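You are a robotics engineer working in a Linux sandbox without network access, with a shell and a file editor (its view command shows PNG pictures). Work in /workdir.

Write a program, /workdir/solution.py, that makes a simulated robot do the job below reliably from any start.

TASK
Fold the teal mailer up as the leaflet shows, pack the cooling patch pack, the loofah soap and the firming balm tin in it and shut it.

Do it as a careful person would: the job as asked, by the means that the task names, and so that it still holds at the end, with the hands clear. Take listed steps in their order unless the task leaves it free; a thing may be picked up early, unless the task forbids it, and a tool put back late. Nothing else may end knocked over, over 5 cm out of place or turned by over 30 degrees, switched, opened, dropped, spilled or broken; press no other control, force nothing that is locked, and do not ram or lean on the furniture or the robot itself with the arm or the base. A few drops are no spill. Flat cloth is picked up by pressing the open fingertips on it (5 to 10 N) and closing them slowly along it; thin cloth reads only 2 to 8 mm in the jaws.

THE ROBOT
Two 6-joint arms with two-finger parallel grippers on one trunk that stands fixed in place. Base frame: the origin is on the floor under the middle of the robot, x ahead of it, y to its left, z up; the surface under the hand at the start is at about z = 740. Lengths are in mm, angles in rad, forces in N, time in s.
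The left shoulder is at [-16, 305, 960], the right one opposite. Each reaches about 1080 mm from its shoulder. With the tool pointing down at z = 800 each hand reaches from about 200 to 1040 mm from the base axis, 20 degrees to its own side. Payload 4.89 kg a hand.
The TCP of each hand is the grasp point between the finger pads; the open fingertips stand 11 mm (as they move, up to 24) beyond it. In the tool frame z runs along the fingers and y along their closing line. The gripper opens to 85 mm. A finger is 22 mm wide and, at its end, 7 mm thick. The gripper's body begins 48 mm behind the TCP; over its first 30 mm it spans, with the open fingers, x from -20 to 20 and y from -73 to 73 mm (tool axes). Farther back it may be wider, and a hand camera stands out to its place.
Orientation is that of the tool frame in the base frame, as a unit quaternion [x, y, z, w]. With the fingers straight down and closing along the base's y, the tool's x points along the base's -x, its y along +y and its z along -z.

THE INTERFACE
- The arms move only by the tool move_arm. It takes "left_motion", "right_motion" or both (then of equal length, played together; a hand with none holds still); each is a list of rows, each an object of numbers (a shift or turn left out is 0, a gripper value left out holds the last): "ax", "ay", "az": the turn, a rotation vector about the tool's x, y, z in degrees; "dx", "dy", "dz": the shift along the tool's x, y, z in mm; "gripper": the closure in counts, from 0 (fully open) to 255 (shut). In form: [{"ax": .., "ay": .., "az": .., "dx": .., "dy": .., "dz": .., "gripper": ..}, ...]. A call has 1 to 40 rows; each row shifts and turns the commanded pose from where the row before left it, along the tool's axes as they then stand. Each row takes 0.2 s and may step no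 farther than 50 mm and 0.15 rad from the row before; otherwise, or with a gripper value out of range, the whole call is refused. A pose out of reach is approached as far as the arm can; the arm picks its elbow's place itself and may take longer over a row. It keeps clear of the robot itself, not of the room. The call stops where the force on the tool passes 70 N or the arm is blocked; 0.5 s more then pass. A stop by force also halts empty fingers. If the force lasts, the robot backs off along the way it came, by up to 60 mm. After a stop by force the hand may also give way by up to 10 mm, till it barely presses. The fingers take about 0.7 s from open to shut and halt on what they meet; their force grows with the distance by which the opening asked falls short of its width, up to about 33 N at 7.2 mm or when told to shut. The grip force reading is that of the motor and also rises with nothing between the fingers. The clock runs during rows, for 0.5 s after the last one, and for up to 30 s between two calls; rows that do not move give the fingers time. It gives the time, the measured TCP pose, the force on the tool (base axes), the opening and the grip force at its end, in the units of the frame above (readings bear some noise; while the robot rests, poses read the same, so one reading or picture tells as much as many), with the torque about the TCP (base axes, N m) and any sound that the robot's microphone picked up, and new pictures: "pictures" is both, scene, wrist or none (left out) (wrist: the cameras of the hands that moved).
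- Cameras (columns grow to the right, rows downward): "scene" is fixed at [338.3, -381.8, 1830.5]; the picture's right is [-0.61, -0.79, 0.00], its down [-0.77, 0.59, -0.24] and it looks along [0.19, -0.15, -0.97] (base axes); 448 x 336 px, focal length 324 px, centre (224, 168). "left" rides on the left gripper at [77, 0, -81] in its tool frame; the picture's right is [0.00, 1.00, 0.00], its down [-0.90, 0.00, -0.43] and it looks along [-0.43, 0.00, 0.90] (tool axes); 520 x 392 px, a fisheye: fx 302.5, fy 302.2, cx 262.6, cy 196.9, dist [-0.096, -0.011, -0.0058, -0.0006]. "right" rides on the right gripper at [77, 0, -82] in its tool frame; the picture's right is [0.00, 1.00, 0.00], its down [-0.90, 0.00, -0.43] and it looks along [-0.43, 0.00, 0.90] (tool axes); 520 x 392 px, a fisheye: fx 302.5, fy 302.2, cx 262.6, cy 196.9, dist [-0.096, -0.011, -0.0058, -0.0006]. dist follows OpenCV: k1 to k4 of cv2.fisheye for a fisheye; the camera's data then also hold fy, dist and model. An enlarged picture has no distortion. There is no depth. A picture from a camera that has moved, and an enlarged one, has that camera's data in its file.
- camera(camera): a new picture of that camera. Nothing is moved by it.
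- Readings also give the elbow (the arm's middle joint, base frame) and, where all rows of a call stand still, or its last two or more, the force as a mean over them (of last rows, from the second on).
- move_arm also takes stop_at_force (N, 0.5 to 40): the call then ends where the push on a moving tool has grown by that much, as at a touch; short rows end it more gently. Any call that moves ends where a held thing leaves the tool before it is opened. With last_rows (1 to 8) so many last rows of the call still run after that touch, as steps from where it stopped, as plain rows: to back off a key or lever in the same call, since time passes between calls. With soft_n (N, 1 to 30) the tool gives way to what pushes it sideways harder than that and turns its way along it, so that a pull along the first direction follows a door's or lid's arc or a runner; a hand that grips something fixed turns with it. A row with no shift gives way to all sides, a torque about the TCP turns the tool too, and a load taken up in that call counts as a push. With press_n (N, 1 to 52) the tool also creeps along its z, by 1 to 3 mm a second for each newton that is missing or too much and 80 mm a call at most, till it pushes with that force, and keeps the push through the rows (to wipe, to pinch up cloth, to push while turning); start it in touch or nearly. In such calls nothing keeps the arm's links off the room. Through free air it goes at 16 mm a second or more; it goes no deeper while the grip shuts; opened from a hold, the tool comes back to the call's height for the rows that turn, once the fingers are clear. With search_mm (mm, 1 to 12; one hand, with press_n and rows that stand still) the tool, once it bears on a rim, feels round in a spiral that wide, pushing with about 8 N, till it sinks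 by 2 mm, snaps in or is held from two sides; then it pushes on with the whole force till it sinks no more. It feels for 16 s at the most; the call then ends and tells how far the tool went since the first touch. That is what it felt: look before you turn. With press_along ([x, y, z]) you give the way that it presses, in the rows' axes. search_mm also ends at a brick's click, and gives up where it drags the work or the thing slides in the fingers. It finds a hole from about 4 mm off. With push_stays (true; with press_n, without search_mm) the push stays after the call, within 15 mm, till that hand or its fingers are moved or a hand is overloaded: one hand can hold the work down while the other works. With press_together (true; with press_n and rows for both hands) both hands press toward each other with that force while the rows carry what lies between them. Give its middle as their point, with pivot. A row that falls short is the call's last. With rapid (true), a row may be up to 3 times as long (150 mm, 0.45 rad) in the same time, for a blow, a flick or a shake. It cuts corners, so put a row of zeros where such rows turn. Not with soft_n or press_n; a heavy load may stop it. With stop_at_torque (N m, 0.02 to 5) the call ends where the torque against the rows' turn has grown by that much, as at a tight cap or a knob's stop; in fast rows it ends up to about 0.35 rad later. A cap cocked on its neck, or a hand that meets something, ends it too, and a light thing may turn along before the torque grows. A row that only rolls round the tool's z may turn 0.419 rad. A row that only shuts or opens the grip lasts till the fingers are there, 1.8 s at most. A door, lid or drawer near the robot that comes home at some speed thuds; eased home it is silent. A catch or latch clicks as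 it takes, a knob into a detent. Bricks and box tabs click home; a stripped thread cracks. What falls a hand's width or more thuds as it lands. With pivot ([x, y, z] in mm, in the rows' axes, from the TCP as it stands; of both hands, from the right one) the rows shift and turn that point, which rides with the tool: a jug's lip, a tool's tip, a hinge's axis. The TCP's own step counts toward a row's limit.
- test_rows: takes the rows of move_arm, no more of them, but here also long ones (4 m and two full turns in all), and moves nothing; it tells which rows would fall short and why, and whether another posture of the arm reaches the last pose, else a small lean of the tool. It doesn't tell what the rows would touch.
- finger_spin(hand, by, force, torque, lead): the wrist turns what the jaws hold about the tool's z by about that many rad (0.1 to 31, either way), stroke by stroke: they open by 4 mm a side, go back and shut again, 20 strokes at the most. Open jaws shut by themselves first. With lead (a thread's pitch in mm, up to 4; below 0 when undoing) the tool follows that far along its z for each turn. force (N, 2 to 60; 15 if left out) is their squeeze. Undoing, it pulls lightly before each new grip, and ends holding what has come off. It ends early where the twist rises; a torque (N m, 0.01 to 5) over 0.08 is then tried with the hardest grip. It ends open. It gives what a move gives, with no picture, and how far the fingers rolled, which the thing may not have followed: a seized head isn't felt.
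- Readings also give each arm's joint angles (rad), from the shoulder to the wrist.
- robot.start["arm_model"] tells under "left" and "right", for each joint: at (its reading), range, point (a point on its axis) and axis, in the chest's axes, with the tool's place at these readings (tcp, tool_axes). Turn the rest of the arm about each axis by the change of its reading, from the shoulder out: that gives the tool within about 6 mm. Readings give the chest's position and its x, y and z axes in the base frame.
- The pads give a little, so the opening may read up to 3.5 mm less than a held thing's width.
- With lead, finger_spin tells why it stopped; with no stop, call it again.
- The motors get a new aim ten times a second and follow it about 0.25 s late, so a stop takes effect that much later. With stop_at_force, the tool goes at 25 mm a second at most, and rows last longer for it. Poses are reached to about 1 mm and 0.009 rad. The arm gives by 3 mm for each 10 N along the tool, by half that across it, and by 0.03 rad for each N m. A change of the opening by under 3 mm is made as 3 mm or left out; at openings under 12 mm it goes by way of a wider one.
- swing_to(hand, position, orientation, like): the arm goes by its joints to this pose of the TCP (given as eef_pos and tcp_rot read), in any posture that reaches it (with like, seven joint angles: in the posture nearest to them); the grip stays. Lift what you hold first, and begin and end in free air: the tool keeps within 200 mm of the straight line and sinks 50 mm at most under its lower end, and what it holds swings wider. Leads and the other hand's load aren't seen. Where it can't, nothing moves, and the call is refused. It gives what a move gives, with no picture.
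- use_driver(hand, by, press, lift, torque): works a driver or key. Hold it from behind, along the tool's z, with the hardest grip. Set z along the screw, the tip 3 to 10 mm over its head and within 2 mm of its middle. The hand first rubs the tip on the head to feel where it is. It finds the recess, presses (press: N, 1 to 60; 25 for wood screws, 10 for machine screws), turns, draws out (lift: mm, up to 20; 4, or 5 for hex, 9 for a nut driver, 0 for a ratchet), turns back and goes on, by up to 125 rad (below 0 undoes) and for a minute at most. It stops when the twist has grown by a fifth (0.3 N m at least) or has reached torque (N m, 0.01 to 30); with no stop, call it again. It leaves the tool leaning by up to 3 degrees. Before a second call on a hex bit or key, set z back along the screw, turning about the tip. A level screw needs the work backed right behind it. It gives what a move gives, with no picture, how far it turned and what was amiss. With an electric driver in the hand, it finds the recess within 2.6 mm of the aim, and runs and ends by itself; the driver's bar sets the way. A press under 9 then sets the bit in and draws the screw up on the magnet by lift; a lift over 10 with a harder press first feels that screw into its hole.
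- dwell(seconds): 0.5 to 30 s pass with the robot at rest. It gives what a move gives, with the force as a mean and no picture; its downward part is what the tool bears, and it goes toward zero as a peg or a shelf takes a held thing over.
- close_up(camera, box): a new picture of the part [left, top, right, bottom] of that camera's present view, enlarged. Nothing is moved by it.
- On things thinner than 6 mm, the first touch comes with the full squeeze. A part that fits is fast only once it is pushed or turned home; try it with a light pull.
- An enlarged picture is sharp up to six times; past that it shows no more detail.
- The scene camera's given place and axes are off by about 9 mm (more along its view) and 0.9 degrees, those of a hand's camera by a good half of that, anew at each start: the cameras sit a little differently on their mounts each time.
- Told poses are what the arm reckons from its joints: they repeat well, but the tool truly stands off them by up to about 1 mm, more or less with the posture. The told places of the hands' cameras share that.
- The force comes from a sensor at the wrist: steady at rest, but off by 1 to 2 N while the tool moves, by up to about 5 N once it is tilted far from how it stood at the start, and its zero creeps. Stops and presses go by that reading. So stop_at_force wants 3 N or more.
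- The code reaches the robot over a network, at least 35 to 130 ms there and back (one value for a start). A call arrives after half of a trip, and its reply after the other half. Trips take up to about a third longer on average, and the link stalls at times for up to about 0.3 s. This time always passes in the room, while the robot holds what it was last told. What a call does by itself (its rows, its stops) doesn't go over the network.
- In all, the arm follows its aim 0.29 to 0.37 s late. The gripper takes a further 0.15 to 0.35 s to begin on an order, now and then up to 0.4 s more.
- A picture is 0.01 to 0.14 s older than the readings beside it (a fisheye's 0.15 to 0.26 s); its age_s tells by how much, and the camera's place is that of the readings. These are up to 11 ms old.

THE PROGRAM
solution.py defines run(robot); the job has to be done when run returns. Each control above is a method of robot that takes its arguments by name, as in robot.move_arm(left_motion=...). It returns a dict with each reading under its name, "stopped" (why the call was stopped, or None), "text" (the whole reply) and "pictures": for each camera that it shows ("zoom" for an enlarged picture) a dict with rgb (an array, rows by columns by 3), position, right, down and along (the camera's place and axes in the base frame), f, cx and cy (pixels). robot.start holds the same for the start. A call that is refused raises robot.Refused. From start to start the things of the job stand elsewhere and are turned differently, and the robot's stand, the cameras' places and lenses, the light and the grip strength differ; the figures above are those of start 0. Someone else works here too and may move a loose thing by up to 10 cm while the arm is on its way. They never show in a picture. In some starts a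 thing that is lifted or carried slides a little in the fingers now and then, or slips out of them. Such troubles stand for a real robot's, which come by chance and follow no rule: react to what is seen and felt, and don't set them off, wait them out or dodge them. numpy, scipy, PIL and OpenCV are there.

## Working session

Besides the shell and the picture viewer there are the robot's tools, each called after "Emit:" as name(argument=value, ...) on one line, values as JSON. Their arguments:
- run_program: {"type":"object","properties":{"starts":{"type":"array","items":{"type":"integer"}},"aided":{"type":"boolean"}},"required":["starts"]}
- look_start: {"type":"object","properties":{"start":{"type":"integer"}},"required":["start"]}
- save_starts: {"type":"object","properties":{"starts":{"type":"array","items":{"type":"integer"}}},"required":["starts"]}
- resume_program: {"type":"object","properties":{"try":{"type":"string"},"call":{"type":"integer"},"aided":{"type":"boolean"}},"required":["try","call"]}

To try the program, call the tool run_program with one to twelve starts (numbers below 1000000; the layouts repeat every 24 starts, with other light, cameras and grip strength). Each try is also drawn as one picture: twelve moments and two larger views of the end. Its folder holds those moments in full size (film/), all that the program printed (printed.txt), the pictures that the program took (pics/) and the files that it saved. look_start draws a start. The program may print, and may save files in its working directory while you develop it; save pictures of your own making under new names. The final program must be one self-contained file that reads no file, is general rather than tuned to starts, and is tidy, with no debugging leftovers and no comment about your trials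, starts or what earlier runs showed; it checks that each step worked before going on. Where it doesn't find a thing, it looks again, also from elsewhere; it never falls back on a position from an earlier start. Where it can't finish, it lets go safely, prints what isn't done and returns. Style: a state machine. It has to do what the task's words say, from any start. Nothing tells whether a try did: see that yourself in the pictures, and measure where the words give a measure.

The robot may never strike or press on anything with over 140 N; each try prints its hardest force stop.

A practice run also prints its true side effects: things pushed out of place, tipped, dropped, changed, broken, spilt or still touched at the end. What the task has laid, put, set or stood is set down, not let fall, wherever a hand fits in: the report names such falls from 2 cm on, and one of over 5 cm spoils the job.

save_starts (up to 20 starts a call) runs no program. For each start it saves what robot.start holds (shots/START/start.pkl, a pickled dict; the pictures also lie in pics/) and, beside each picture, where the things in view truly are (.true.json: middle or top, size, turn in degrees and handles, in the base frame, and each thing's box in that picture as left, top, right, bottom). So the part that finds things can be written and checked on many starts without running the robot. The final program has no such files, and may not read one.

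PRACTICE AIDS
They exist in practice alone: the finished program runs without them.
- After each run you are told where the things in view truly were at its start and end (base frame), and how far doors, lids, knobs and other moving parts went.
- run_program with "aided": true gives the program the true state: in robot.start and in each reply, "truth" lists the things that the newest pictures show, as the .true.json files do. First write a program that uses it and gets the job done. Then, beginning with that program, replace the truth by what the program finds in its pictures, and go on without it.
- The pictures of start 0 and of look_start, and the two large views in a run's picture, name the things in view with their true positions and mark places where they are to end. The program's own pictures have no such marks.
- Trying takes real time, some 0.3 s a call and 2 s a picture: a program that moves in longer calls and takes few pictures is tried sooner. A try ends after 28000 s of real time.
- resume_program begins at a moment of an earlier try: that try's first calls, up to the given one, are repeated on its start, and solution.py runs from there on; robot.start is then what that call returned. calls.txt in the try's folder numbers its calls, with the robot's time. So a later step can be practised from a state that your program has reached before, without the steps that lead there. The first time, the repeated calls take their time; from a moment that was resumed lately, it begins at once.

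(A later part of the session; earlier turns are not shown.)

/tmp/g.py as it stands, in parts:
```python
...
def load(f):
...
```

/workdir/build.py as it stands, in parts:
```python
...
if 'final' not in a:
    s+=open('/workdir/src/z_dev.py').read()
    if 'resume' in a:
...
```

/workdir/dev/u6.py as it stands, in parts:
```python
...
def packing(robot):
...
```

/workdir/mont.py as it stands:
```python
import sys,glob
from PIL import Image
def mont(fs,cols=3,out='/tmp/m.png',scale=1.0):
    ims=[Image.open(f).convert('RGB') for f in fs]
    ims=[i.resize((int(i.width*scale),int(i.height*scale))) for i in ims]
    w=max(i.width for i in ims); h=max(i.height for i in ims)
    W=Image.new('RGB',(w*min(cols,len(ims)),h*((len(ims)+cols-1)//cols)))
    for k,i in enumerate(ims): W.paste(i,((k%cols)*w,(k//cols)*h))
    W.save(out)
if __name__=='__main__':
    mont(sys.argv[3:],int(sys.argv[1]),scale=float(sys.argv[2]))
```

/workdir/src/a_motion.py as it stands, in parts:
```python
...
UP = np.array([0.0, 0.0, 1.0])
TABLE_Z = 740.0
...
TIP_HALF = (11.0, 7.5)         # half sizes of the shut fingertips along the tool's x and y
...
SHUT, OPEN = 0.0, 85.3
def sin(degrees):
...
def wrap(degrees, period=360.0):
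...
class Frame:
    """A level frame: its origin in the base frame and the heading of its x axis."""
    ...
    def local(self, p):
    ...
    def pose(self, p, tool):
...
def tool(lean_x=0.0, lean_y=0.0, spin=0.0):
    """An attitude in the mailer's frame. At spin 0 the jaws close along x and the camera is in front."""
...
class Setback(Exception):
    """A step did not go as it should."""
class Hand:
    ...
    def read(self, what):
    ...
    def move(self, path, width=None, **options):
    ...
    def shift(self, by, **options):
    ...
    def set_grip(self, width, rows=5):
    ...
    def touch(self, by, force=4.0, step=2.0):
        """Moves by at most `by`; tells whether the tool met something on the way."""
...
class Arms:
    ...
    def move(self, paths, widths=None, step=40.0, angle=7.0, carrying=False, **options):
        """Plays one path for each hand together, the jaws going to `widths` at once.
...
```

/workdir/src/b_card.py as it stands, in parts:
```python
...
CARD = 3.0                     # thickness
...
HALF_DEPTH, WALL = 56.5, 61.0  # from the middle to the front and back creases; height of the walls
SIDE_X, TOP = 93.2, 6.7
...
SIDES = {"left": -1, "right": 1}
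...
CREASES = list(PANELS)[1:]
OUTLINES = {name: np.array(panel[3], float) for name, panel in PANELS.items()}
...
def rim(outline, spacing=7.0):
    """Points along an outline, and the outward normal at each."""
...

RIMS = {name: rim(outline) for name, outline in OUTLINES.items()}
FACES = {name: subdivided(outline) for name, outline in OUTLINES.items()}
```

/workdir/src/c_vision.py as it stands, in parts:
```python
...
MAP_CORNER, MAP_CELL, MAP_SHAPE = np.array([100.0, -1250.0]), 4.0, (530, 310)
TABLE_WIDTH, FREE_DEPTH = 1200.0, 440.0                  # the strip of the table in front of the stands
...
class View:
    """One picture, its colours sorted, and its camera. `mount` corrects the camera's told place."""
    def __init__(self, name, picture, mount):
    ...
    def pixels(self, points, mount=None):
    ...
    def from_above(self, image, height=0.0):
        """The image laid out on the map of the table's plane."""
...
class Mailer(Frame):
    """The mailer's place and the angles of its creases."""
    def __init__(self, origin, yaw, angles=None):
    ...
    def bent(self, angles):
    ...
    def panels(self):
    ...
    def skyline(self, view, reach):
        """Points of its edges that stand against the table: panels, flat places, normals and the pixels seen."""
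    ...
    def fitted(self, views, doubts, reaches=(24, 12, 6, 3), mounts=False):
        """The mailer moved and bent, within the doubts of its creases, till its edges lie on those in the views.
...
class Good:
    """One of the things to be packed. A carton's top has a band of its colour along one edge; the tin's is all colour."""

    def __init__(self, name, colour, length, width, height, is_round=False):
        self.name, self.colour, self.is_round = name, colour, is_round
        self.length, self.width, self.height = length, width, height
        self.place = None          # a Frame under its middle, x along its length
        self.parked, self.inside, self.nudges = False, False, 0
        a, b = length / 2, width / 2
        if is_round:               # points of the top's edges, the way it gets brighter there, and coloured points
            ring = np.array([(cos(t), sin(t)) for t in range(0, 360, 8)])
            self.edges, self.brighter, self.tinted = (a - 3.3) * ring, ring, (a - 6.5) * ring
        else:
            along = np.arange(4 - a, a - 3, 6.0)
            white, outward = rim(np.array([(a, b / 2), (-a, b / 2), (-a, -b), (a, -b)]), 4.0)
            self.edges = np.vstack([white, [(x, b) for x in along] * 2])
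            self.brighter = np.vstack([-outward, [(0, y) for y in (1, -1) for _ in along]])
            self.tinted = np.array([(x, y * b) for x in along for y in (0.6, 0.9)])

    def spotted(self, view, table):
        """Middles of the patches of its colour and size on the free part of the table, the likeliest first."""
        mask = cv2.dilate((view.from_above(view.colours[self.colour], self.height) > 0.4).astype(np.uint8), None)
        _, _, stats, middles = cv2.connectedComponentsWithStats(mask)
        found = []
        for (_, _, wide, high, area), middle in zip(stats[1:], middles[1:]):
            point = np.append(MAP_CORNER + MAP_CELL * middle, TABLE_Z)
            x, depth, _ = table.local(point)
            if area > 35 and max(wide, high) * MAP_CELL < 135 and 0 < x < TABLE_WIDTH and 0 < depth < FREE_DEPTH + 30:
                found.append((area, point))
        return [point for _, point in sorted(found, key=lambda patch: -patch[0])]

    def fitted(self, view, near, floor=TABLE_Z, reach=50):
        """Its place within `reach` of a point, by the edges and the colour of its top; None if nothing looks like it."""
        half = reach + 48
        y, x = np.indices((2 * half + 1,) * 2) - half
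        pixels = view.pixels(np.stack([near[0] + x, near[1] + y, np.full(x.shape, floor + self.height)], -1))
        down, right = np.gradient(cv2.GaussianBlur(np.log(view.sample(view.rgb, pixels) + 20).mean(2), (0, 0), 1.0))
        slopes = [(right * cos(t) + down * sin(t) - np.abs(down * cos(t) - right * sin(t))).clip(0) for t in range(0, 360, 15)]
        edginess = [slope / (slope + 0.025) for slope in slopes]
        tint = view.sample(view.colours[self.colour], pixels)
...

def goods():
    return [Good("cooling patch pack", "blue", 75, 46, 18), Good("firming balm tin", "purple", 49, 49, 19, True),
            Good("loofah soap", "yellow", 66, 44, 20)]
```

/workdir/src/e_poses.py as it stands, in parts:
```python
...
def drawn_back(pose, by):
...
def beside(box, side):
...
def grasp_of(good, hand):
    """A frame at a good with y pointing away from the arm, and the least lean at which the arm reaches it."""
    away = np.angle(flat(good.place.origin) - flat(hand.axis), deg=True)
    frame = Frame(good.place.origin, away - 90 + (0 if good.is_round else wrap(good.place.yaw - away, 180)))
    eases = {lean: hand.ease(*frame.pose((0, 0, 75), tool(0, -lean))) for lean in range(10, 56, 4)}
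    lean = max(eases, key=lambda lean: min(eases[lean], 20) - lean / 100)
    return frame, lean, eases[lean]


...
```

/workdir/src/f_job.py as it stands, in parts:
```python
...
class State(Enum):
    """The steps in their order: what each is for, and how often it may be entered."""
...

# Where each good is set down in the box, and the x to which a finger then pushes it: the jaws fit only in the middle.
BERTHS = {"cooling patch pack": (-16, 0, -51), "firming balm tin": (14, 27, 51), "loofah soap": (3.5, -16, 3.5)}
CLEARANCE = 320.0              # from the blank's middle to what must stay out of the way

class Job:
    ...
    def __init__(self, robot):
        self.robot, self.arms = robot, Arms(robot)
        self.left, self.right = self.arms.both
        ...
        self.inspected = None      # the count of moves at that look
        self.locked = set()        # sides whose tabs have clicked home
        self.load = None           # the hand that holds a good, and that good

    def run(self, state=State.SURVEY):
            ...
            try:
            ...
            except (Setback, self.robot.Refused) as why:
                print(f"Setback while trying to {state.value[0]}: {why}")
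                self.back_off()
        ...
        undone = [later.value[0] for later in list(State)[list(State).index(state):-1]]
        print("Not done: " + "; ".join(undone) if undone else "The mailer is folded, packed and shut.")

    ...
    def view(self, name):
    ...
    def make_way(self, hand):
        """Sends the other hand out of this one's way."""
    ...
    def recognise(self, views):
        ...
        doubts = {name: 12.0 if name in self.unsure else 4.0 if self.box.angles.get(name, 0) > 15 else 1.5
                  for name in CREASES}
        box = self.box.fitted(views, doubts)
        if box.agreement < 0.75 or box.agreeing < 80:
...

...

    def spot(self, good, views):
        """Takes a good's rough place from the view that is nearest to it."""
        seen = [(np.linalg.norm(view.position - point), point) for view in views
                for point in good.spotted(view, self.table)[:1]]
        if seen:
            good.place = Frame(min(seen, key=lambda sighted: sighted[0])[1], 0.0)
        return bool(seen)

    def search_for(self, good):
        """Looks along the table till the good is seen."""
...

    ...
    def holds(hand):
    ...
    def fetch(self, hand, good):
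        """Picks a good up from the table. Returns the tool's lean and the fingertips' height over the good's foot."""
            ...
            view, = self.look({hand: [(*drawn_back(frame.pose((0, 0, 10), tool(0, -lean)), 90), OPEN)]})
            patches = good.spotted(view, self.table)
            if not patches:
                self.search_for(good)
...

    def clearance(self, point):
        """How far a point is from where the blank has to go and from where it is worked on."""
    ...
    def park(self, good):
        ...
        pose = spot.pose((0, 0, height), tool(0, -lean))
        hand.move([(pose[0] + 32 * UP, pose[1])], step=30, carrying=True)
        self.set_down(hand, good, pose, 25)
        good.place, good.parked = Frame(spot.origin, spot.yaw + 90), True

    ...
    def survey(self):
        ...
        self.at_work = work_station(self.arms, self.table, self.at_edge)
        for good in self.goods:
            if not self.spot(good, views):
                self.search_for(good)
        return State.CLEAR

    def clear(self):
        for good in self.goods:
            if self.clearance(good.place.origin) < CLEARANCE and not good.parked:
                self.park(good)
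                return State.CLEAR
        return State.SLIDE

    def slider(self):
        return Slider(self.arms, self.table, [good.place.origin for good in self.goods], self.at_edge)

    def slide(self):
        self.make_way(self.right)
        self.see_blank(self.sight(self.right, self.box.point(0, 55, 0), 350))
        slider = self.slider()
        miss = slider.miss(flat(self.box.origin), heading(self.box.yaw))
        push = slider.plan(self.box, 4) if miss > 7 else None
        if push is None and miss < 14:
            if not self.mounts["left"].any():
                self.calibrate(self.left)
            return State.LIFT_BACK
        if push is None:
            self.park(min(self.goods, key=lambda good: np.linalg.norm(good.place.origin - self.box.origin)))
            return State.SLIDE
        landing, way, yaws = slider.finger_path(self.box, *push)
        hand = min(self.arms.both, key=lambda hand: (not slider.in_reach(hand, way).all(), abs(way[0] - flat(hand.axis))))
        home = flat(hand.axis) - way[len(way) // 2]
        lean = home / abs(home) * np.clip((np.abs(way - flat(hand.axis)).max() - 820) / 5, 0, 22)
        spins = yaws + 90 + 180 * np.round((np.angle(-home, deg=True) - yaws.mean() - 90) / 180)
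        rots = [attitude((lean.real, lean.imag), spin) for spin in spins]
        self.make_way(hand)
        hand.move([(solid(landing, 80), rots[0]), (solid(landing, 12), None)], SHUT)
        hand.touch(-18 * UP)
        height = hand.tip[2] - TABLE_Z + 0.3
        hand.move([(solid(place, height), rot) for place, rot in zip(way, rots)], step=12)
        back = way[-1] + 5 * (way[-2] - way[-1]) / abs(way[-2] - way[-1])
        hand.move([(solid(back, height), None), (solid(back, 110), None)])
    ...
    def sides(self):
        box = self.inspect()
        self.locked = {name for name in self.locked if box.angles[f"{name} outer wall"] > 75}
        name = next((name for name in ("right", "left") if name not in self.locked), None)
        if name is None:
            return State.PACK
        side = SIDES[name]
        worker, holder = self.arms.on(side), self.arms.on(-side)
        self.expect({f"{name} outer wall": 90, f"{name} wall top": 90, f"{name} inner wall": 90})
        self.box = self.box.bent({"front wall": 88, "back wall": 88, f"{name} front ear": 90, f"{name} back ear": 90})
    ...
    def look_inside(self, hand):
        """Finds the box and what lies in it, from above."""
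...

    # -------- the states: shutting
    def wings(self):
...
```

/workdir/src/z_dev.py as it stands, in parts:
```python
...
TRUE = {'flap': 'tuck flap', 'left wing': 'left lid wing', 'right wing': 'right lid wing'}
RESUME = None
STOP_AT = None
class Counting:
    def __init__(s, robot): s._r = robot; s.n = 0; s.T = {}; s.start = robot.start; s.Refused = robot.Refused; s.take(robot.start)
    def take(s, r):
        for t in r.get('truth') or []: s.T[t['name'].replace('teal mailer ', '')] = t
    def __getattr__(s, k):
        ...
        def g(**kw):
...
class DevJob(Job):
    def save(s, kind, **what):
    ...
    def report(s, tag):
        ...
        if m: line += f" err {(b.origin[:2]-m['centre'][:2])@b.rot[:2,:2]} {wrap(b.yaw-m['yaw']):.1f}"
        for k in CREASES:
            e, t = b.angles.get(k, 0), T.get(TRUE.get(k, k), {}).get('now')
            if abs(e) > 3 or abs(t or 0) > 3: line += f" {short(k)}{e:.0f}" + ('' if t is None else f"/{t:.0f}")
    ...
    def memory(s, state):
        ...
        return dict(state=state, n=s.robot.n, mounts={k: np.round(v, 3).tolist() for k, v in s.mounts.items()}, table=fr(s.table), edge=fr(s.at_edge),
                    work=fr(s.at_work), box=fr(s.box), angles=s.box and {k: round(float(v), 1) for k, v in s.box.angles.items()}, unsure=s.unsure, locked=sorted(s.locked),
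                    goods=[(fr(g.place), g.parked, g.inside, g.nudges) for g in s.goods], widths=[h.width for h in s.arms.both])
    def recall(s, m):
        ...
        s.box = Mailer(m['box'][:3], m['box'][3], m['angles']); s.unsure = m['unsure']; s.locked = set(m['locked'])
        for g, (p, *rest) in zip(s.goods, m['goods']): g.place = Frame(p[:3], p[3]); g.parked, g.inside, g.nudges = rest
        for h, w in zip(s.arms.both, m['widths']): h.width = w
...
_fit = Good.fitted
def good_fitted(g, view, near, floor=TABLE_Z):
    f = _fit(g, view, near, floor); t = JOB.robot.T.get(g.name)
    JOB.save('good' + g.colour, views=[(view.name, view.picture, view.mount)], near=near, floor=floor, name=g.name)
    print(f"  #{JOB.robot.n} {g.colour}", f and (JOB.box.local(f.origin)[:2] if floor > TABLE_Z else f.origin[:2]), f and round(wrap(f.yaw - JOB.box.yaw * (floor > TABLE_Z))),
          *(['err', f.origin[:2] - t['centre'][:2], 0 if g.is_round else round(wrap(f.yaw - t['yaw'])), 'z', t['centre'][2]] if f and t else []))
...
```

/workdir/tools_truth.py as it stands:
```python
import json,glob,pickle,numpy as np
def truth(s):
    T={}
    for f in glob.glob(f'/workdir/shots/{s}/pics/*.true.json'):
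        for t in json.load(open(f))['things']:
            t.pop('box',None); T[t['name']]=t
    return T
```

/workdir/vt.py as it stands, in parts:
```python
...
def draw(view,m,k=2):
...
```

```bash
cd /workdir && python3 - <<'E'
p='/workdir/src/c_vision.py'; s=open(p).read()
a=s.index("    def spotted(self, view, table):"); b=s.index("    def fitted(self, view, near, floor")
s=s[:a]+'''    def spotted(self, view, table):
        """Its place on the free part of the table, at one of the patches of its colour; None if it isn't seen."""
        mask = cv2.dilate((view.from_above(view.colours[self.colour], self.height) > 0.4).astype(np.uint8), None)
        _, _, stats, middles = cv2.connectedComponentsWithStats(mask)
        for k in np.argsort(-stats[1:, cv2.CC_STAT_AREA]) + 1:
            point = np.append(MAP_CORNER + MAP_CELL * middles[k], TABLE_Z)
            x, depth, _ = table.local(point)
            if 20 < stats[k, cv2.CC_STAT_AREA] < 700 and 0 < x < TABLE_WIDTH and 0 < depth < FREE_DEPTH + 30:
                if place := self.fitted(view, point):
                    return place
        return None

'''+s[b:]
s=s.replace("floor=TABLE_Z, reach=50):","floor=TABLE_Z, reach=55):")
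s=s.replace('''    def __init__(self, name, colour, length, width, height, is_round=False):
        self.name, self.colour, self.is_round = name, colour, is_round
        self.length, self.width, self.height = length, width, height
        self.place = None          # a Frame under its middle, x along its length
        self.parked, self.inside, self.nudges = False, False, 0
        a, b = length / 2, width / 2
        if is_round: ''','''    def __init__(self, name, colour, size, berth, end, leans):
        self.name, self.colour, self.berth, self.end, self.leans = name, colour, berth, end, leans
        self.length, self.width, self.height = size
        self.place = None          # a Frame under its middle, x along its length
        self.parked, self.inside, self.nudges = False, False, 0
        a, b = self.length / 2, self.width / 2
        self.is_round = a == b
        if self.is_round: ''')
s=s.replace("if self.is_round:               # points","if self.is_round:          # points")
a=s.index("def goods():")
s=s[:a]+'''def goods():
    """In the order of packing. The jaws fit only into the middle of the box: a good is set down at its berth, with
    the hand leaning so that it clears the lid and the front wall, and then pushed along to x = end."""
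    return [Good("firming balm tin", "purple", (49, 49, 19), berth=(15, 26), end=56, leans=(18, 46)),
            Good("cooling patch pack", "blue", (75, 46, 18), berth=(-16, 4), end=-53, leans=(10, 34)),
            Good("loofah soap", "yellow", (66, 44, 20), berth=(8, -13), end=None, leans=(6, 22))]
'''
open(p,'w').write(s)

p='/workdir/src/e_poses.py'; s=open(p).read()
s=s.replace("for lean in range(10, 56, 4)}","for lean in range(good.leans[0], 56, 4)}")
open(p,'w').write(s)

p='/workdir/src/f_job.py'; s=open(p).read()
a=s.index("# Where each good is set down"); b=s.index("CLEARANCE = ")
s=s[:a]+s[b:]
s=s.replace('''        self.locked = set()        # sides whose tabs have clicked home
''','''        self.locked = set()        # sides whose tabs have clicked home
        self.fast = {}             # the angles of the creases that these hold
''')
s=s.replace('''                  for name in CREASES}
        box = self.box.fitted(views, doubts)''','''                  for name in CREASES if name not in self.fast}
        box = self.box.fitted(views, doubts)''')
a=s.index("    def spot(self, good, views):"); b=s.index("    def search_for(")
s=s[:a]+'''    def spot(self, good, views):
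        """Takes a good's place from the view that is nearest to it."""
        seen = [(np.linalg.norm(view.position - place.origin), place) for view in views
                if (place := good.spotted(view, self.table))]
        if seen:
            good.place = min(seen, key=lambda sighted: sighted[0])[1]
        return bool(seen)

'''+s[b:]
a=s.index("            patches = good.spotted(view, self.table)\n            if not patches:"); b=s.index("    def clearance(")
s=s[:a]+'''            was = good.place
            if not self.spot(good, [view]):
                self.search_for(good)
                raise Setback(f"the {good.name} wasn't where it had been seen")
            if np.linalg.norm(good.place.origin - was.origin) < 12 and abs(wrap(good.place.yaw - was.yaw, 180)) < 12:
                break
        else:
            raise Setback(f"the {good.name} isn't seen clearly")
        frame, lean, _ = grasp_of(good, hand)
        height = 4 + TIP_HALF[0] * sin(lean)
        grasp = frame.pose((0, 0, height), tool(0, -lean))
        hand.move([drawn_back(grasp, 60), (grasp[0] + 20 * UP, None)], good.width + 28, step=25)
        if hand.touch(-20 * UP, force=6, step=4):
            raise Setback(f"the fingers met something on their way round the {good.name}")
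        hand.set_grip(good.width - 3.5)
        self.load = hand, good
        if abs(hand.read("grip_width") - good.width) > 3:
            raise Setback(f"the {good.name} doesn't sit square in the jaws")
        hand.shift(32 * UP, step=16, carrying=True)
        return lean, height

    def set_down(self, hand, good, pose, opening):
        """Lowers the held good from just above this pose till it stands, and lets go; not if something is under it."""
        hand.touch((pose[0][2] - 5 - hand.tip[2]) * UP, step=3)
        if not self.holds(hand):
            raise Setback(f"the {good.name} slipped from the jaws")
        if hand.tip[2] > pose[0][2] + 14:
            return False
        self.load = None
        hand.set_grip(good.width + opening)
        hand.shift(75 * UP, step=20)
        return True

'''+s[b:]
s=s.replace('''        hand.move([(pose[0] + 32 * UP, pose[1])], step=30, carrying=True)
        self.set_down(hand, good, pose, 25)
''','''        hand.move([(pose[0] + up * UP, pose[1]) for up in (32, 22)], step=30, carrying=True)
        if not self.set_down(hand, good, pose, 25):
            raise Setback(f"something lies where the {good.name} was to go")
''')
s=s.replace('''        name = next((name for name in ("right", "left") if name not in self.locked), None)
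        if name is None:
            return State.PACK
''','''        name = next((name for name in ("right", "left") if name not in self.locked), None)
        if name is None:
            self.fast = {crease: 89.5 for crease in CREASES if "wall" in crease or "ear" in crease}
            self.box = box.bent(self.fast)
            return State.PACK
''')
a=s.index("        for good in self.goods:\n            patches = [point"); b=s.index("    # -------- the states: shutting")
s=s[:a]+'''        for good in self.goods:
            place = good.fitted(view, self.box.origin, TABLE_Z + CARD, reach=70)
            good.inside = bool(place) and self.within(place.origin)
            if good.inside:
                good.place = place

    def within(self, point):
        return (np.abs(self.box.local(point)[:2]) < (SIDE_X, HALF_DEPTH)).all()

    def pack(self):
        hand = min(self.arms.both, key=lambda hand: np.linalg.norm(hand.tip - self.box.origin) - hand.side * 20)
        self.look_inside(hand)
        for good in self.goods:
            if not good.inside:
                self.put_in(good, hand)
                return State.PACK
            if good.end and good.nudges < 4 and self.box.local(good.place.origin)[0] / good.end < 0.96:
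                self.nudge(good, hand)
                return State.PACK
        return State.WINGS

    def berth(self, good):
        """The last good goes into the middle of the gap between the others, with room for a finger by the pack."""
        if good.end:
            return good.berth
        tin, pack = (self.box.local(other.place.origin)[0] for other in self.goods[:2])
        return np.clip((pack + tin) / 2 + 6, -18, 18), good.berth[1]

    def put_in(self, good, looker):
        if self.within(good.place.origin):
            self.search_for(good)
        box, (x, y) = self.box, self.berth(good)
        here = box.local(good.place.origin)
        side = 1 if here[0] > 0 else -1
        hand = max(self.arms.both, key=lambda hand: min(grasp_of(good, hand)[2], 10) + (hand.side == side))
        looker.move([beside(box, side if hand is looker else looker.side)])
        if grasp_of(good, hand)[1] > good.leans[1]:
            return self.park(good)
        self.make_way(hand)
        lean, height = self.fetch(hand, good)
        rot, floor = tool(0, -lean), height + CARD
        round_lid = [(side * max(abs(here[0]), 230), here[1], height + 32)] if here[1] > -40 else []
        way = round_lid + [(175 * side, -30, floor + 75), (x, y / 3, floor + 75)]
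        hand.move([box.pose(point, rot) for point in way], step=30, carrying=True)
        good.place = Frame(box.point(x, y, 0), box.yaw + 90)
        hand.move([box.pose((x, y / 3, floor + 45), rot), box.pose((x, y, floor + 27), rot)], step=12, carrying=True)
        if not self.set_down(hand, good, box.pose((x, y, floor), rot), 4):
            hand.move([box.pose((x, y / 3, floor + 75), rot), box.pose((175 * side, -30, floor + 75), rot),
                       box.pose((230 * side, 0, floor + 32), rot)], step=20, carrying=True)
            raise Setback(f"the {good.name} met something in the box")

    def nudge(self, good, hand):
        """Pushes a good along the floor of the box to its end."""
        good.nudges += 1
        x, y, _ = self.box.local(good.place.origin)
        way, rot = np.sign(good.end), tool(0, -good.leans[0])
        behind = way * (good.width / 2 + TIP_HALF[1])
        start = x - behind - 6 * way
        hand.move([self.box.pose((start, y / 3, 85), rot)], SHUT)
        hand.move([self.box.pose((start, y, 30), rot)], step=20)
        if not hand.touch(-18 * UP, step=4):
            hand.move([self.box.pose((good.end - behind + back * way, y, 12), rot) for back in (1, -3)], step=6)
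        hand.move([self.box.pose((self.box.local(hand.tip)[0], y / 3, 90), rot)])

'''+s[b:]
open(p,'w').write(s)

p='/workdir/src/z_dev.py'; s=open(p).read()
s=s.replace("def good_fitted(g, view, near, floor=TABLE_Z):\n    f = _fit(g, view, near, floor)","def good_fitted(g, view, near, floor=TABLE_Z, reach=55):\n    f = _fit(g, view, near, floor, reach)")
s=s.replace("    JOB.save('good'","    if not f and floor > TABLE_Z and not (t and JOB.within(np.array(t['centre']))): return f\n    JOB.save('good'")
s=s.replace("""f"  #{JOB.robot.n} {g.colour}",""","""f"  #{JOB.robot.n} {g.colour} {g.score:.2f}",""")
s=s.replace("        for k in CREASES:\n","        for k in [k for k in CREASES if k not in s.fast]:\n")
s=s.replace("locked=sorted(s.locked),","locked=sorted(s.locked), fast=s.fast,")
s=s.replace("goods=[(fr(g.place), g.parked, g.inside, g.nudges) for g in s.goods]","goods={g.colour: (fr(g.place), g.parked, g.inside, g.nudges) for g in s.goods}")
s=s.replace("        for g, (p, *rest) in zip(s.goods, m['goods']): g.place","        s.fast = m.get('fast', {})\n        if isinstance(m['goods'], list): m['goods'] = dict(zip(('blue', 'purple', 'yellow'), m['goods']))\n        for g in s.goods: p, *rest = m['goods'][g.colour]; g.place")
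open(p,'w').write(s)
E
for s in 9 0 15; do grep -n "SIDES\|lock" runs/048_start$s/printed.txt | tr '\n' ' '; echo; done
cat > /tmp/t8.py <<'E'
exec(open('/workdir/vt.py').read())
import glob
for s in (9,0,15):
  es=[]
  for f in sorted(glob.glob(f'runs/048_start{s}/rec_[23]*.pkl')):
    d=pickle.load(open(f,'rb'))
    if len(d['views'])!=1: continue
    v=[View(*x) for x in d['views']]; m=d['truth']['teal mailer']
    b=Mailer(*d['box']).bent({c:89.5 for c in CREASES if 'wall' in c or 'ear' in c})
    r=b.fitted(v,{k:1.5 for k in ('lid','flap','left wing','right wing')})
    es.append((*((r.origin[:2]-m['centre'][:2])@r.rot[:2,:2]),wrap(r.yaw-m['yaw']),r.agreeing,100*r.agreement))
  es=np.array(es); print(s,len(es),es.mean(0),es.std(0),es.min(0))
E
python3 /tmp/t8.py
```

```text
41:#166 t=421 SIDES 43:  lock True 2 44:#191 t=489 SIDES 48:  lock True 2 49:#216 t=553 SIDES 
44:#164 t=377 SIDES 47:  lock True 2 48:#189 t=444 SIDES 52:  lock True 2 53:#218 t=516 SIDES 
43:#166 t=417 SIDES 46:  lock True 2 47:#191 t=486 SIDES 50:  lock True 2 51:#218 t=553 SIDES 
9 13 [-0.1  0.3  0.2 67.9 65.7] [0.6 0.4 0.4 4.7 3.2] [-1.6 -0.5 -0.4 57.  57. ]
0 13 [-0.7 -0.7  0.3 57.6 62.6] [0.3 0.4 0.3 2.  1.3] [-1.1 -1.5 -0.1 53.  61.1]
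15 15 [-2.3  0.5  0.2 53.9 62.3] [0.6 0.5 0.5 5.7 5.2] [-3.  -0.5 -0.5 40.  49.4]
```

```bash
cd /workdir && python3 - <<'E'
exec(open('/workdir/vt.py').read())
d=pickle.load(open('runs/048_start15/rec_296.pkl','rb')); v=[View(*x) for x in d['views']]; m=d['truth']['teal mailer']
b=Mailer(*d['box']).bent({c:89.5 for c in CREASES if 'wall' in c or 'ear' in c})
r=b.fitted(v,{k:1.5 for k in ('lid','flap','left wing','right wing')})
im=draw(v[0],r,3)[150:900,250:1350]
cv2.imwrite('/tmp/m.png',(255*(im/255.)**0.7).astype(np.uint8)[...,::-1])
n,p,nr,seen=r.skyline(v[0],3); P=r.panels()
e=np.array([(v[0].pixels(q@P[k][0].T+P[k][1])-s)@w for k,q,w,s in zip(n,p,nr,seen)])
for k in set(n): print(k,(n==k).sum(),e[n==k].mean().round(1),e[n==k].std().round(1))
E
```

```text
right wall top 16 -1.1 0.1
base 3 -1.4 0.2
left outer wall 12 -2.5 1.0
left wall top 16 -0.4 0.1
right outer wall 19 -2.6 1.7
right wing 12 -0.0 0.3
front wall 6 0.0 0.3
right front ear 3 -2.4 0.3
```

View /tmp/m.png

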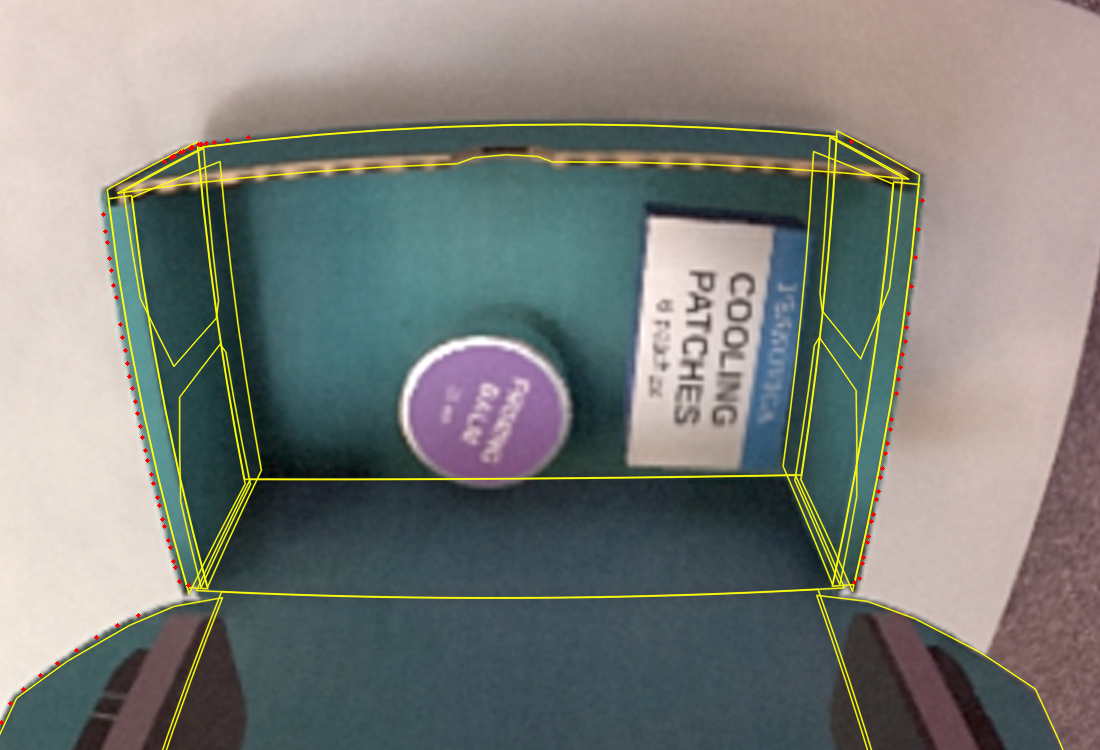

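```bash
cd /workdir && python3 - <<'E'
p='/workdir/src/b_card.py'; s=open(p).read()
s=s.replace('''RIMS = {name: rim(outline) for name, outline in OUTLINES.items()}
''','''RIMS = {name: rim(outline) for name, outline in OUTLINES.items()}
RIMS.update({f"{side} outer wall": [part[s * RIMS[f"{side} outer wall"][1][:, 0] < 0.5] for part in RIMS[f"{side} outer wall"]]
             for side, s in SIDES.items()})      # their upper creases are hidden by the walls' tops
''')
open(p,'w').write(s)
E
python3 /tmp/t8.py; sed -n 216,217p runs/048_start9/calls.txt; ./build.py resume 048_start9 216
```

```text
9 13 [-0.4  0.2  0.1 65.2 85.2] [0.6 0.4 0.4 5.8 5.8] [-1.6 -0.4 -0.5 54.  74. ]
0 13 [-0.7 -0.7  0.3 57.5 93.5] [0.3 0.4 0.3 2.1 1.5] [-1.1 -1.5 -0.  53.  91.4]
15 15 [-2.3  0.7  0.  53.7 90.6] [0.5 0.5 0.5 5.7 7.6] [-3.  -0.  -0.6 37.  64.9]
216 553.2 s move_arm
217 556.7 s move_arm
SIDES
1682 lines
```

Emit:
resume_program(try="048_start9", call=216, aided=true)

```text
start 9: the program crashed; ended at 605 s after 27 calls; force stops 0; side effects: none; picture: runs/049_start9/film.png
truly, at the start (base frame, mm): teal mailer middle [734.0, 91.0, 741.0], turned -19.0 degrees; cooling patch pack middle [563.0, 356.0, 749.0], turned 53.0 degrees; teal mailer inside top [735.0, 94.0, 743.0], turned -19.0 degrees; loofah soap middle [419.0, 309.0, 750.0], turned -97.0 degrees; firming balm tin middle [1046.0, -174.0, 749.0], turned 58.0 degrees; wiring chart middle [768.0, 598.0, 873.0], turned 135.0 degrees; teal mailer front wall middle [705.0, 9.0, 741.0], turned to 0.0 degrees (shut 90.0, open 0.0); teal mailer left front ear middle [597.0, 48.0, 741.0], turned to -0.0 degrees (shut 90.0, open 0.0); teal mailer left lid wing middle [693.0, 289.0, 741.0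], turned to 0.0 degrees (shut 90.0, open 0.0); teal mailer right front ear middle [814.0, -28.0, 741.0], turned to -0.0 degrees (shut 90.0, open 0.0); teal mailer tuck flap middle [818.0, 331.0, 741.0], turned to -0.0 degrees (shut 90.0, open 0.0); teal mailer left outer wall middle [617.0, 132.0, 741.0], turned to -0.0 degrees (shut 90.0, open 0.0); teal mailer left wall top middle [585.0, 143.0, 741.0], turned to 0.0 degrees (shut 90.0, open 0.0); teal mailer left back ear middle [654.0, 210.0, 741.0], turned to 0.0 degrees (shut 90.0, open 0.0); teal mailer lid middle [791.0, 253.0, 741.0], turned to -0.0 degrees (shut 90.0, open 0.0); teal mailer right outer wall middle [851.0, 50.0, 741.0], turned to -0.0 degrees (shut 90.0, open 0.0)
truly, at the end (base frame, mm): teal mailer middle [689.0, 103.0, 741.0], turned -68.0 degrees; cooling patch pack middle [546.0, 447.0, 749.0], turned 3.0 degrees; teal mailer inside top [693.0, 104.0, 743.0], turned -68.0 degrees; loofah soap middle [438.0, 553.0, 750.0], turned 19.0 degrees; firming balm tin middle [739.0, 63.0, 753.0], turned 69.0 degrees; teal mailer lid middle [744.0, 126.0, 857.0], turned to -1.4 degrees (shut 90.0, open 0.0); teal mailer right wall top middle [723.0, 19.0, 802.0], turned to 91.1 degrees (shut 90.0, open 0.0); teal mailer back wall middle [742.0, 125.0, 772.0], turned to 89.0 degrees (shut 90.0, open 0.0); teal mailer front wall middle [636.0, 81.0, 772.0], turned to 89.3 degrees (shut 90.0, open 0.0); teal mailer right lid wing middle [785.0, 29.0, 858.0], turned to -1.4 degrees (shut 90.0, open 0.0); teal mailer right inner wall middle [722.0, 23.0, 772.0], turned to 88.2 degrees (shut 90.0, open 0.0); teal mailer tuck flap middle [747.0, 127.0, 939.0], turned to 1.1 degrees (shut 90.0, open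 0.0); teal mailer right outer wall middle [724.0, 16.0, 772.0], turned to 89.5 degrees (shut 90.0, open 0.0); teal mailer right front ear middle [694.0, 7.0, 771.0], turned to 89.5 degrees (shut 90.0, open 0.0); teal mailer left wall top middle [655.0, 186.0, 803.0], turned to 88.5 degrees (shut 90.0, open 0.0); teal mailer left inner wall middle [656.0, 183.0, 773.0], turned to 90.8 degrees (shut 90.0, open 0.0)
truly, parts that move: teal mailer front wall turns from 90 (shut) to 0 (open) degrees: 0 at the start, -3.4 to 138.5 on the way, 89.3 at the end; teal mailer left front ear turns from 90 (shut) to 0 (open) degrees: -0 at the start, -7.6 to 143.4 on the way, 89.5 at the end; teal mailer left lid wing turns from 90 (shut) to 0 (open) degrees: 0 at the start, 0 to 0.1 on the way, 0.1 at the end; teal mailer right front ear turns from 90 (shut) to 0 (open) degrees: -0 at the start, -7.6 to 139.2 on the way, 89.5 at the end; teal mailer tuck flap turns from 90 (shut) to 0 (open) degrees: -0 at the start, -0 to 1.6 on the way, 1.1 at the end; teal mailer left outer wall turns from 90 (shut) to 0 (open) degrees: -0 at the start, -0 to 90.4 on the way, 89.5 at the end; teal mailer left wall top turns from 90 (shut) to 0 (open) degrees: 0 at the start, 0 to 99 on the way, 88.5 at the end; teal mailer left back ear turns from 90 (shut) to 0 (open) degrees: 0 at the start, -18.7 to 131.9 on the way, 89.5 at the end
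#216 t=553 SIDES
  #219 see at [688.7 105. ] -67.7 n=316 0.85 err [0.3 0.7] 0.3 FW89/89 BW87 LFE85/90 LBE83/90 LOW81/90 LWT85/88 LIW102/91 RFE84/90 RBE83 ROW90/90 RWT97/91 RIW89
#219 t=557 PACK
  #222 see at [688.  105.9] -67.7 n=60 0.77 err [-0.8  0.3] 0.3
  #225 purple 0.65 [1047.9 -173.7] 0 err [1.9 0.3] 0 z 749.0
  #227 purple 0.63 [1048. -174.] 0 err [2. 0.] 0 z 749.0
#236 t=593 PACK
  #238 see at [687.8 105.5] -67.6 n=70 0.93 err [-0.5 -0. ] 0.4
  #238 purple 0.64 [13.8 25.7] 68 err [-0.2  0.5] 0 z 753.0
#243 t=605 PACK
Traceback (most recent call last):
  File "solution.py", line 1678, in run
    try: JOB.run(JOB.recall(RESUME) if RESUME else State.SURVEY)
         ~~~~~~~^^^^^^^^^^^^^^^^^^^^^^^^^^^^^^^^^^^^^^^^^^^^^^^^
  File "solution.py", line 1036, in run
    state = getattr(self, state.name.lower())()
  File "solution.py", line 1662, in state
    open('memory.txt', 'a').write(json.dumps(s.memory(name)) + '\n')
                                  ~~~~~~~~~~^^^^^^^^^^^^^^^^
TypeError: Object of type bool is not JSON serializable
```

```bash
cd /workdir && sed -i 's/g.parked, g.inside, g.nudges) for g in s.goods}/g.parked, bool(g.inside), g.nudges) for g in s.goods}/' src/z_dev.py && sed -i 's/box.angles\[f"{name} outer wall"\] > 75/box.angles[f"{name} outer wall"] > 70/' src/f_job.py && ./build.py resume 048_start9 216
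```

```text
SIDES
1682 lines
```

Emit:
resume_program(try="048_start9", call=216, aided=true)

```text
start 9: the program ran to its end; ended at 801 s after 122 calls; force stops 0; side effects: none; picture: runs/050_start9/film.png
truly, at the start (base frame, mm): teal mailer middle [734.0, 91.0, 741.0], turned -19.0 degrees; cooling patch pack middle [563.0, 356.0, 749.0], turned 53.0 degrees; teal mailer inside top [735.0, 94.0, 743.0], turned -19.0 degrees; loofah soap middle [419.0, 309.0, 750.0], turned -97.0 degrees; firming balm tin middle [1046.0, -174.0, 749.0], turned 58.0 degrees; wiring chart middle [768.0, 598.0, 873.0], turned 135.0 degrees; teal mailer front wall middle [705.0, 9.0, 741.0], turned to 0.0 degrees (shut 90.0, open 0.0); teal mailer left front ear middle [597.0, 48.0, 741.0], turned to -0.0 degrees (shut 90.0, open 0.0); teal mailer left lid wing middle [693.0, 289.0, 741.0], turned to 0.0 degrees (shut 90.0, open 0.0); teal mailer right front ear middle [814.0, -28.0, 741.0], turned to -0.0 degrees (shut 90.0, open 0.0); teal mailer tuck flap middle [818.0, 331.0, 741.0], turned to -0.0 degrees (shut 90.0, open 0.0); teal mailer left outer wall middle [617.0, 132.0, 741.0], turned to -0.0 degrees (shut 90.0, open 0.0); teal mailer left wall top middle [585.0, 143.0, 741.0], turned to 0.0 degrees (shut 90.0, open 0.0); teal mailer left back ear middle [654.0, 210.0, 741.0], turned to 0.0 degrees (shut 90.0, open 0.0); teal mailer lid middle [791.0, 253.0, 741.0], turned to -0.0 degrees (shut 90.0, open 0.0); teal mailer right outer wall middle [851.0, 50.0, 741.0], turned to -0.0 degrees (shut 90.0, open 0.0)
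truly, at the end (base frame, mm): teal mailer right wall top middle [719.0, 22.0, 802.0], turned to 90.9 degrees (shut 90.0, open 0.0); teal mailer left wall top middle [657.0, 192.0, 803.0], turned to 88.5 degrees (shut 90.0, open 0.0); teal mailer right lid wing middle [717.0, 30.0, 778.0], turned to 89.6 degrees (shut 90.0, open 0.0); teal mailer left lid wing middle [661.0, 184.0, 778.0], turned to 89.0 degrees (shut 90.0, open 0.0); teal mailer right outer wall middle [720.0, 19.0, 772.0], turned to 89.6 degrees (shut 90.0, open 0.0); teal mailer left outer wall middle [656.0, 195.0, 772.0], turned to 89.5 degrees (shut 90.0, open 0.0); teal mailer right inner wall middle [718.0, 26.0, 772.0], turned to 88.4 degrees (shut 90.0, open 0.0); teal mailer left inner wall middle [659.0, 188.0, 773.0], turned to 90.8 degrees (shut 90.0, open 0.0); teal mailer lid middle [689.0, 107.0, 800.0], turned to 91.4 degrees (shut 90.0, open 0.0); teal mailer front wall middle [635.0, 87.0, 772.0], turned to 89.3 degrees (shut 90.0, open 0.0); teal mailer tuck flap middle [638.0, 88.0, 771.0], turned to 88.2 degrees (shut 90.0, open 0.0); teal mailer back wall middle [741.0, 126.0, 772.0], turned to 91.0 degrees (shut 90.0, open 0.0)
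truly, parts that move: teal mailer front wall turns from 90 (shut) to 0 (open) degrees: 0 at the start, 0 to 89.5 on the way, 89.3 at the end; teal mailer left front ear turns from 90 (shut) to 0 (open) degrees: -0 at the start, -0 to 89.6 on the way, 89.5 at the end; teal mailer left lid wing turns from 90 (shut) to 0 (open) degrees: 0 at the start, -1.5 to 153.1 on the way, 89 at the end; teal mailer right front ear turns from 90 (shut) to 0 (open) degrees: -0 at the start, -0 to 89.7 on the way, 89.5 at the end; teal mailer tuck flap turns from 90 (shut) to 0 (open) degrees: -0 at the start, -0 to 100.6 on the way, 88.2 at the end; teal mailer left outer wall turns from 90 (shut) to 0 (open) degrees: -0 at the start, -0 to 89.9 on the way, 89.5 at the end; teal mailer left wall top turns from 90 (shut) to 0 (open) degrees: 0 at the start, 0 to 88.6 on the way, 88.5 at the end; teal mailer left back ear turns from 90 (shut) to 0 (open) degrees: 0 at the start, 0 to 0 on the way, 0 at the end
#216 t=553 SIDES
  #219 see at [688.4 104.7] -67.5 n=301 0.85 err [0.4 0.2] 0.5 FW89/89 BW86 L3/-1 LFE85/90 LBE83 LOW90/90 LWT88/88 LIW99/91 RFE84/90 RBE83 ROW90/90 RWT97/91 RIW89/88
#219 t=557 PACK
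  #222 see at [687.9 105.7] -67.7 n=55 0.70 err [-0.7  0.1] 0.3
  #225 purple 0.65 [1047.7 -173.7] 0 err [1.7 0.3] 0 z 749.0
  #227 purple 0.61 [1047.8 -173.9] 0 err [1.8 0.1] 0 z 749.0
#236 t=594 PACK
  #238 see at [687.8 105.9] -67.7 n=55 0.73 err [-0.9  0.1] 0.3
  #238 purple 0.63 [14.7 25.3] 68 err [-0.2  0.9] 0 z 753.0
#243 t=605 PACK
  #245 see at [688.7 103.7] -67.7 n=58 0.75 err [-0.8 -0. ] 0.3
  #245 purple 0.59 [56.9 30.7] 68 err [-0.3 -0.3] 0 z 753.0
  #249 blue 0.62 [547.  447.2] 3 err [1.  0.2] 0 z 749.0
#258 t=636 PACK
  #260 see at [689.6 102.2] -67.8 n=67 0.94 err [0.9 0.3] 0.2
  #260 purple 0.53 [56.8 30.8] 68 err [ 0.6 -1.8] 0 z 753.0
  #260 blue 0.69 [-16.3   2.3] 90 err [ 0.6 -0.8] -1 z 752.0
#265 t=647 PACK
  #267 see at [688.5 105.9] -68.0 n=63 0.90 err [0.3 0.5] 0.0
  #267 purple 0.56 [57.7 30.6] 68 err [ 0.5 -1.1] 0 z 753.0
  #267 blue 0.75 [-52.5   6.1] 86 err [ 0.5 -0.1] -1 z 752.0
  #270 yellow 0.65 [437.6 553.8] 18 err [-0.4  0.8] -1 z 750.0
#279 t=675 PACK
  #281 see at [688.4 106. ] -68.0 n=66 0.93 err [0.2 0.4] -0.0
  #281 purple 0.56 [57.6 30.7] 68 err [ 0.4 -1. ] 0 z 753.0
  #281 blue 0.75 [-52.5   6.1] 86 err [ 0.4 -0. ] -1 z 752.0
  #281 yellow 0.64 [  8.3 -14.1] 90 err [-0.6 -1. ] 0 z 753.0
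#281 t=677 WINGS
  #284 see at [688.1 106.2] -67.9 n=224 0.78 err [-0.2  0.2] 0.1
#293 t=706 WINGS
  #296 see at [687.  105.1] -69.1 n=255 0.80 err [-0.1  0.1] -0.1 RWi93/92
#305 t=735 WINGS
  #308 see at [688.2 105.5] -69.3 n=263 0.79 err [0.5 0.1] -0.3 LWi89/88 RWi93/92
#308 t=738 FLAP
#320 t=763 FLAP
  #323 see at [688.5 106.2] -70.0 n=301 0.72 err [ 0.6 -0.7] 0.0 F46/45 LWi90/88 RWi94/92
#323 t=766 LID
#335 t=797 LID
  #338 see at [688.2 106.6] -70.0 n=341 0.84 err [0.4 0.1] 0.0 L144/91 F94/88 LWi96/89 RWi95/90
The mailer is folded, packed and shut.
cpu 8
```

```bash
cd /workdir && python3 - <<'E'
p='/workdir/src/z_dev.py'; s=open(p).read()
s=s.replace("RESUME = None\n","RESUME = None\nsay = print\ndef print(*a, **k):\n    with open('log.txt', 'a') as f: say(*a, file=f, **k)\n    if str(a[0]).startswith(('Not done', 'The mailer')): say(*a)\n")
open(p,'w').write(s)
E
cat > sum.py <<'E'
#!/usr/bin/env python3
"""sum.py RUN [-v]: one line of states per start, then the setbacks"""
import sys,glob,re,itertools,collections
for d in sorted(glob.glob(f'/workdir/runs/{sys.argv[1]}_start*')):
    try: L=open(d+'/log.txt').read().split('\n')
    except OSError: print(d,'no log'); continue
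    st=[(m[3],int(m[1]),int(m[2])) for l in L if (m:=re.match(r'#(\d+) t=(\d+) (\w+)',l))]
    print(d.split('/')[-1],' '.join(f"{k[:5].lower()}{len(g)}@{g[0][1]}" for k,g in ((k,list(g)) for k,g in itertools.groupby(st,key=lambda x:x[0]))),'t',st[-1][2])
    last='';seen=collections.Counter()
    for l in L:
        if m:=re.search(r'#(\d+)',l): last=m[1]
        if l.startswith(('Setback','Not done')) or 'lock False' in l or 'FORCE' in l and '-v' in sys.argv:
            key=re.sub(r'[\d.]+','',l); seen[key]+=1
            if seen[key]<3: print('    ',last,l.replace('Setback while trying to ','')[:130])
E
chmod +x sum.py; ./build.py; python3 mont.py 2 1 runs/050_start9/pics/$(ls runs/050_start9/pics | grep "left.png" | tail -1) runs/050_start9/pics/$(ls runs/050_start9/pics | grep "right.png" | tail -1)
```

```text
1685 lines
```

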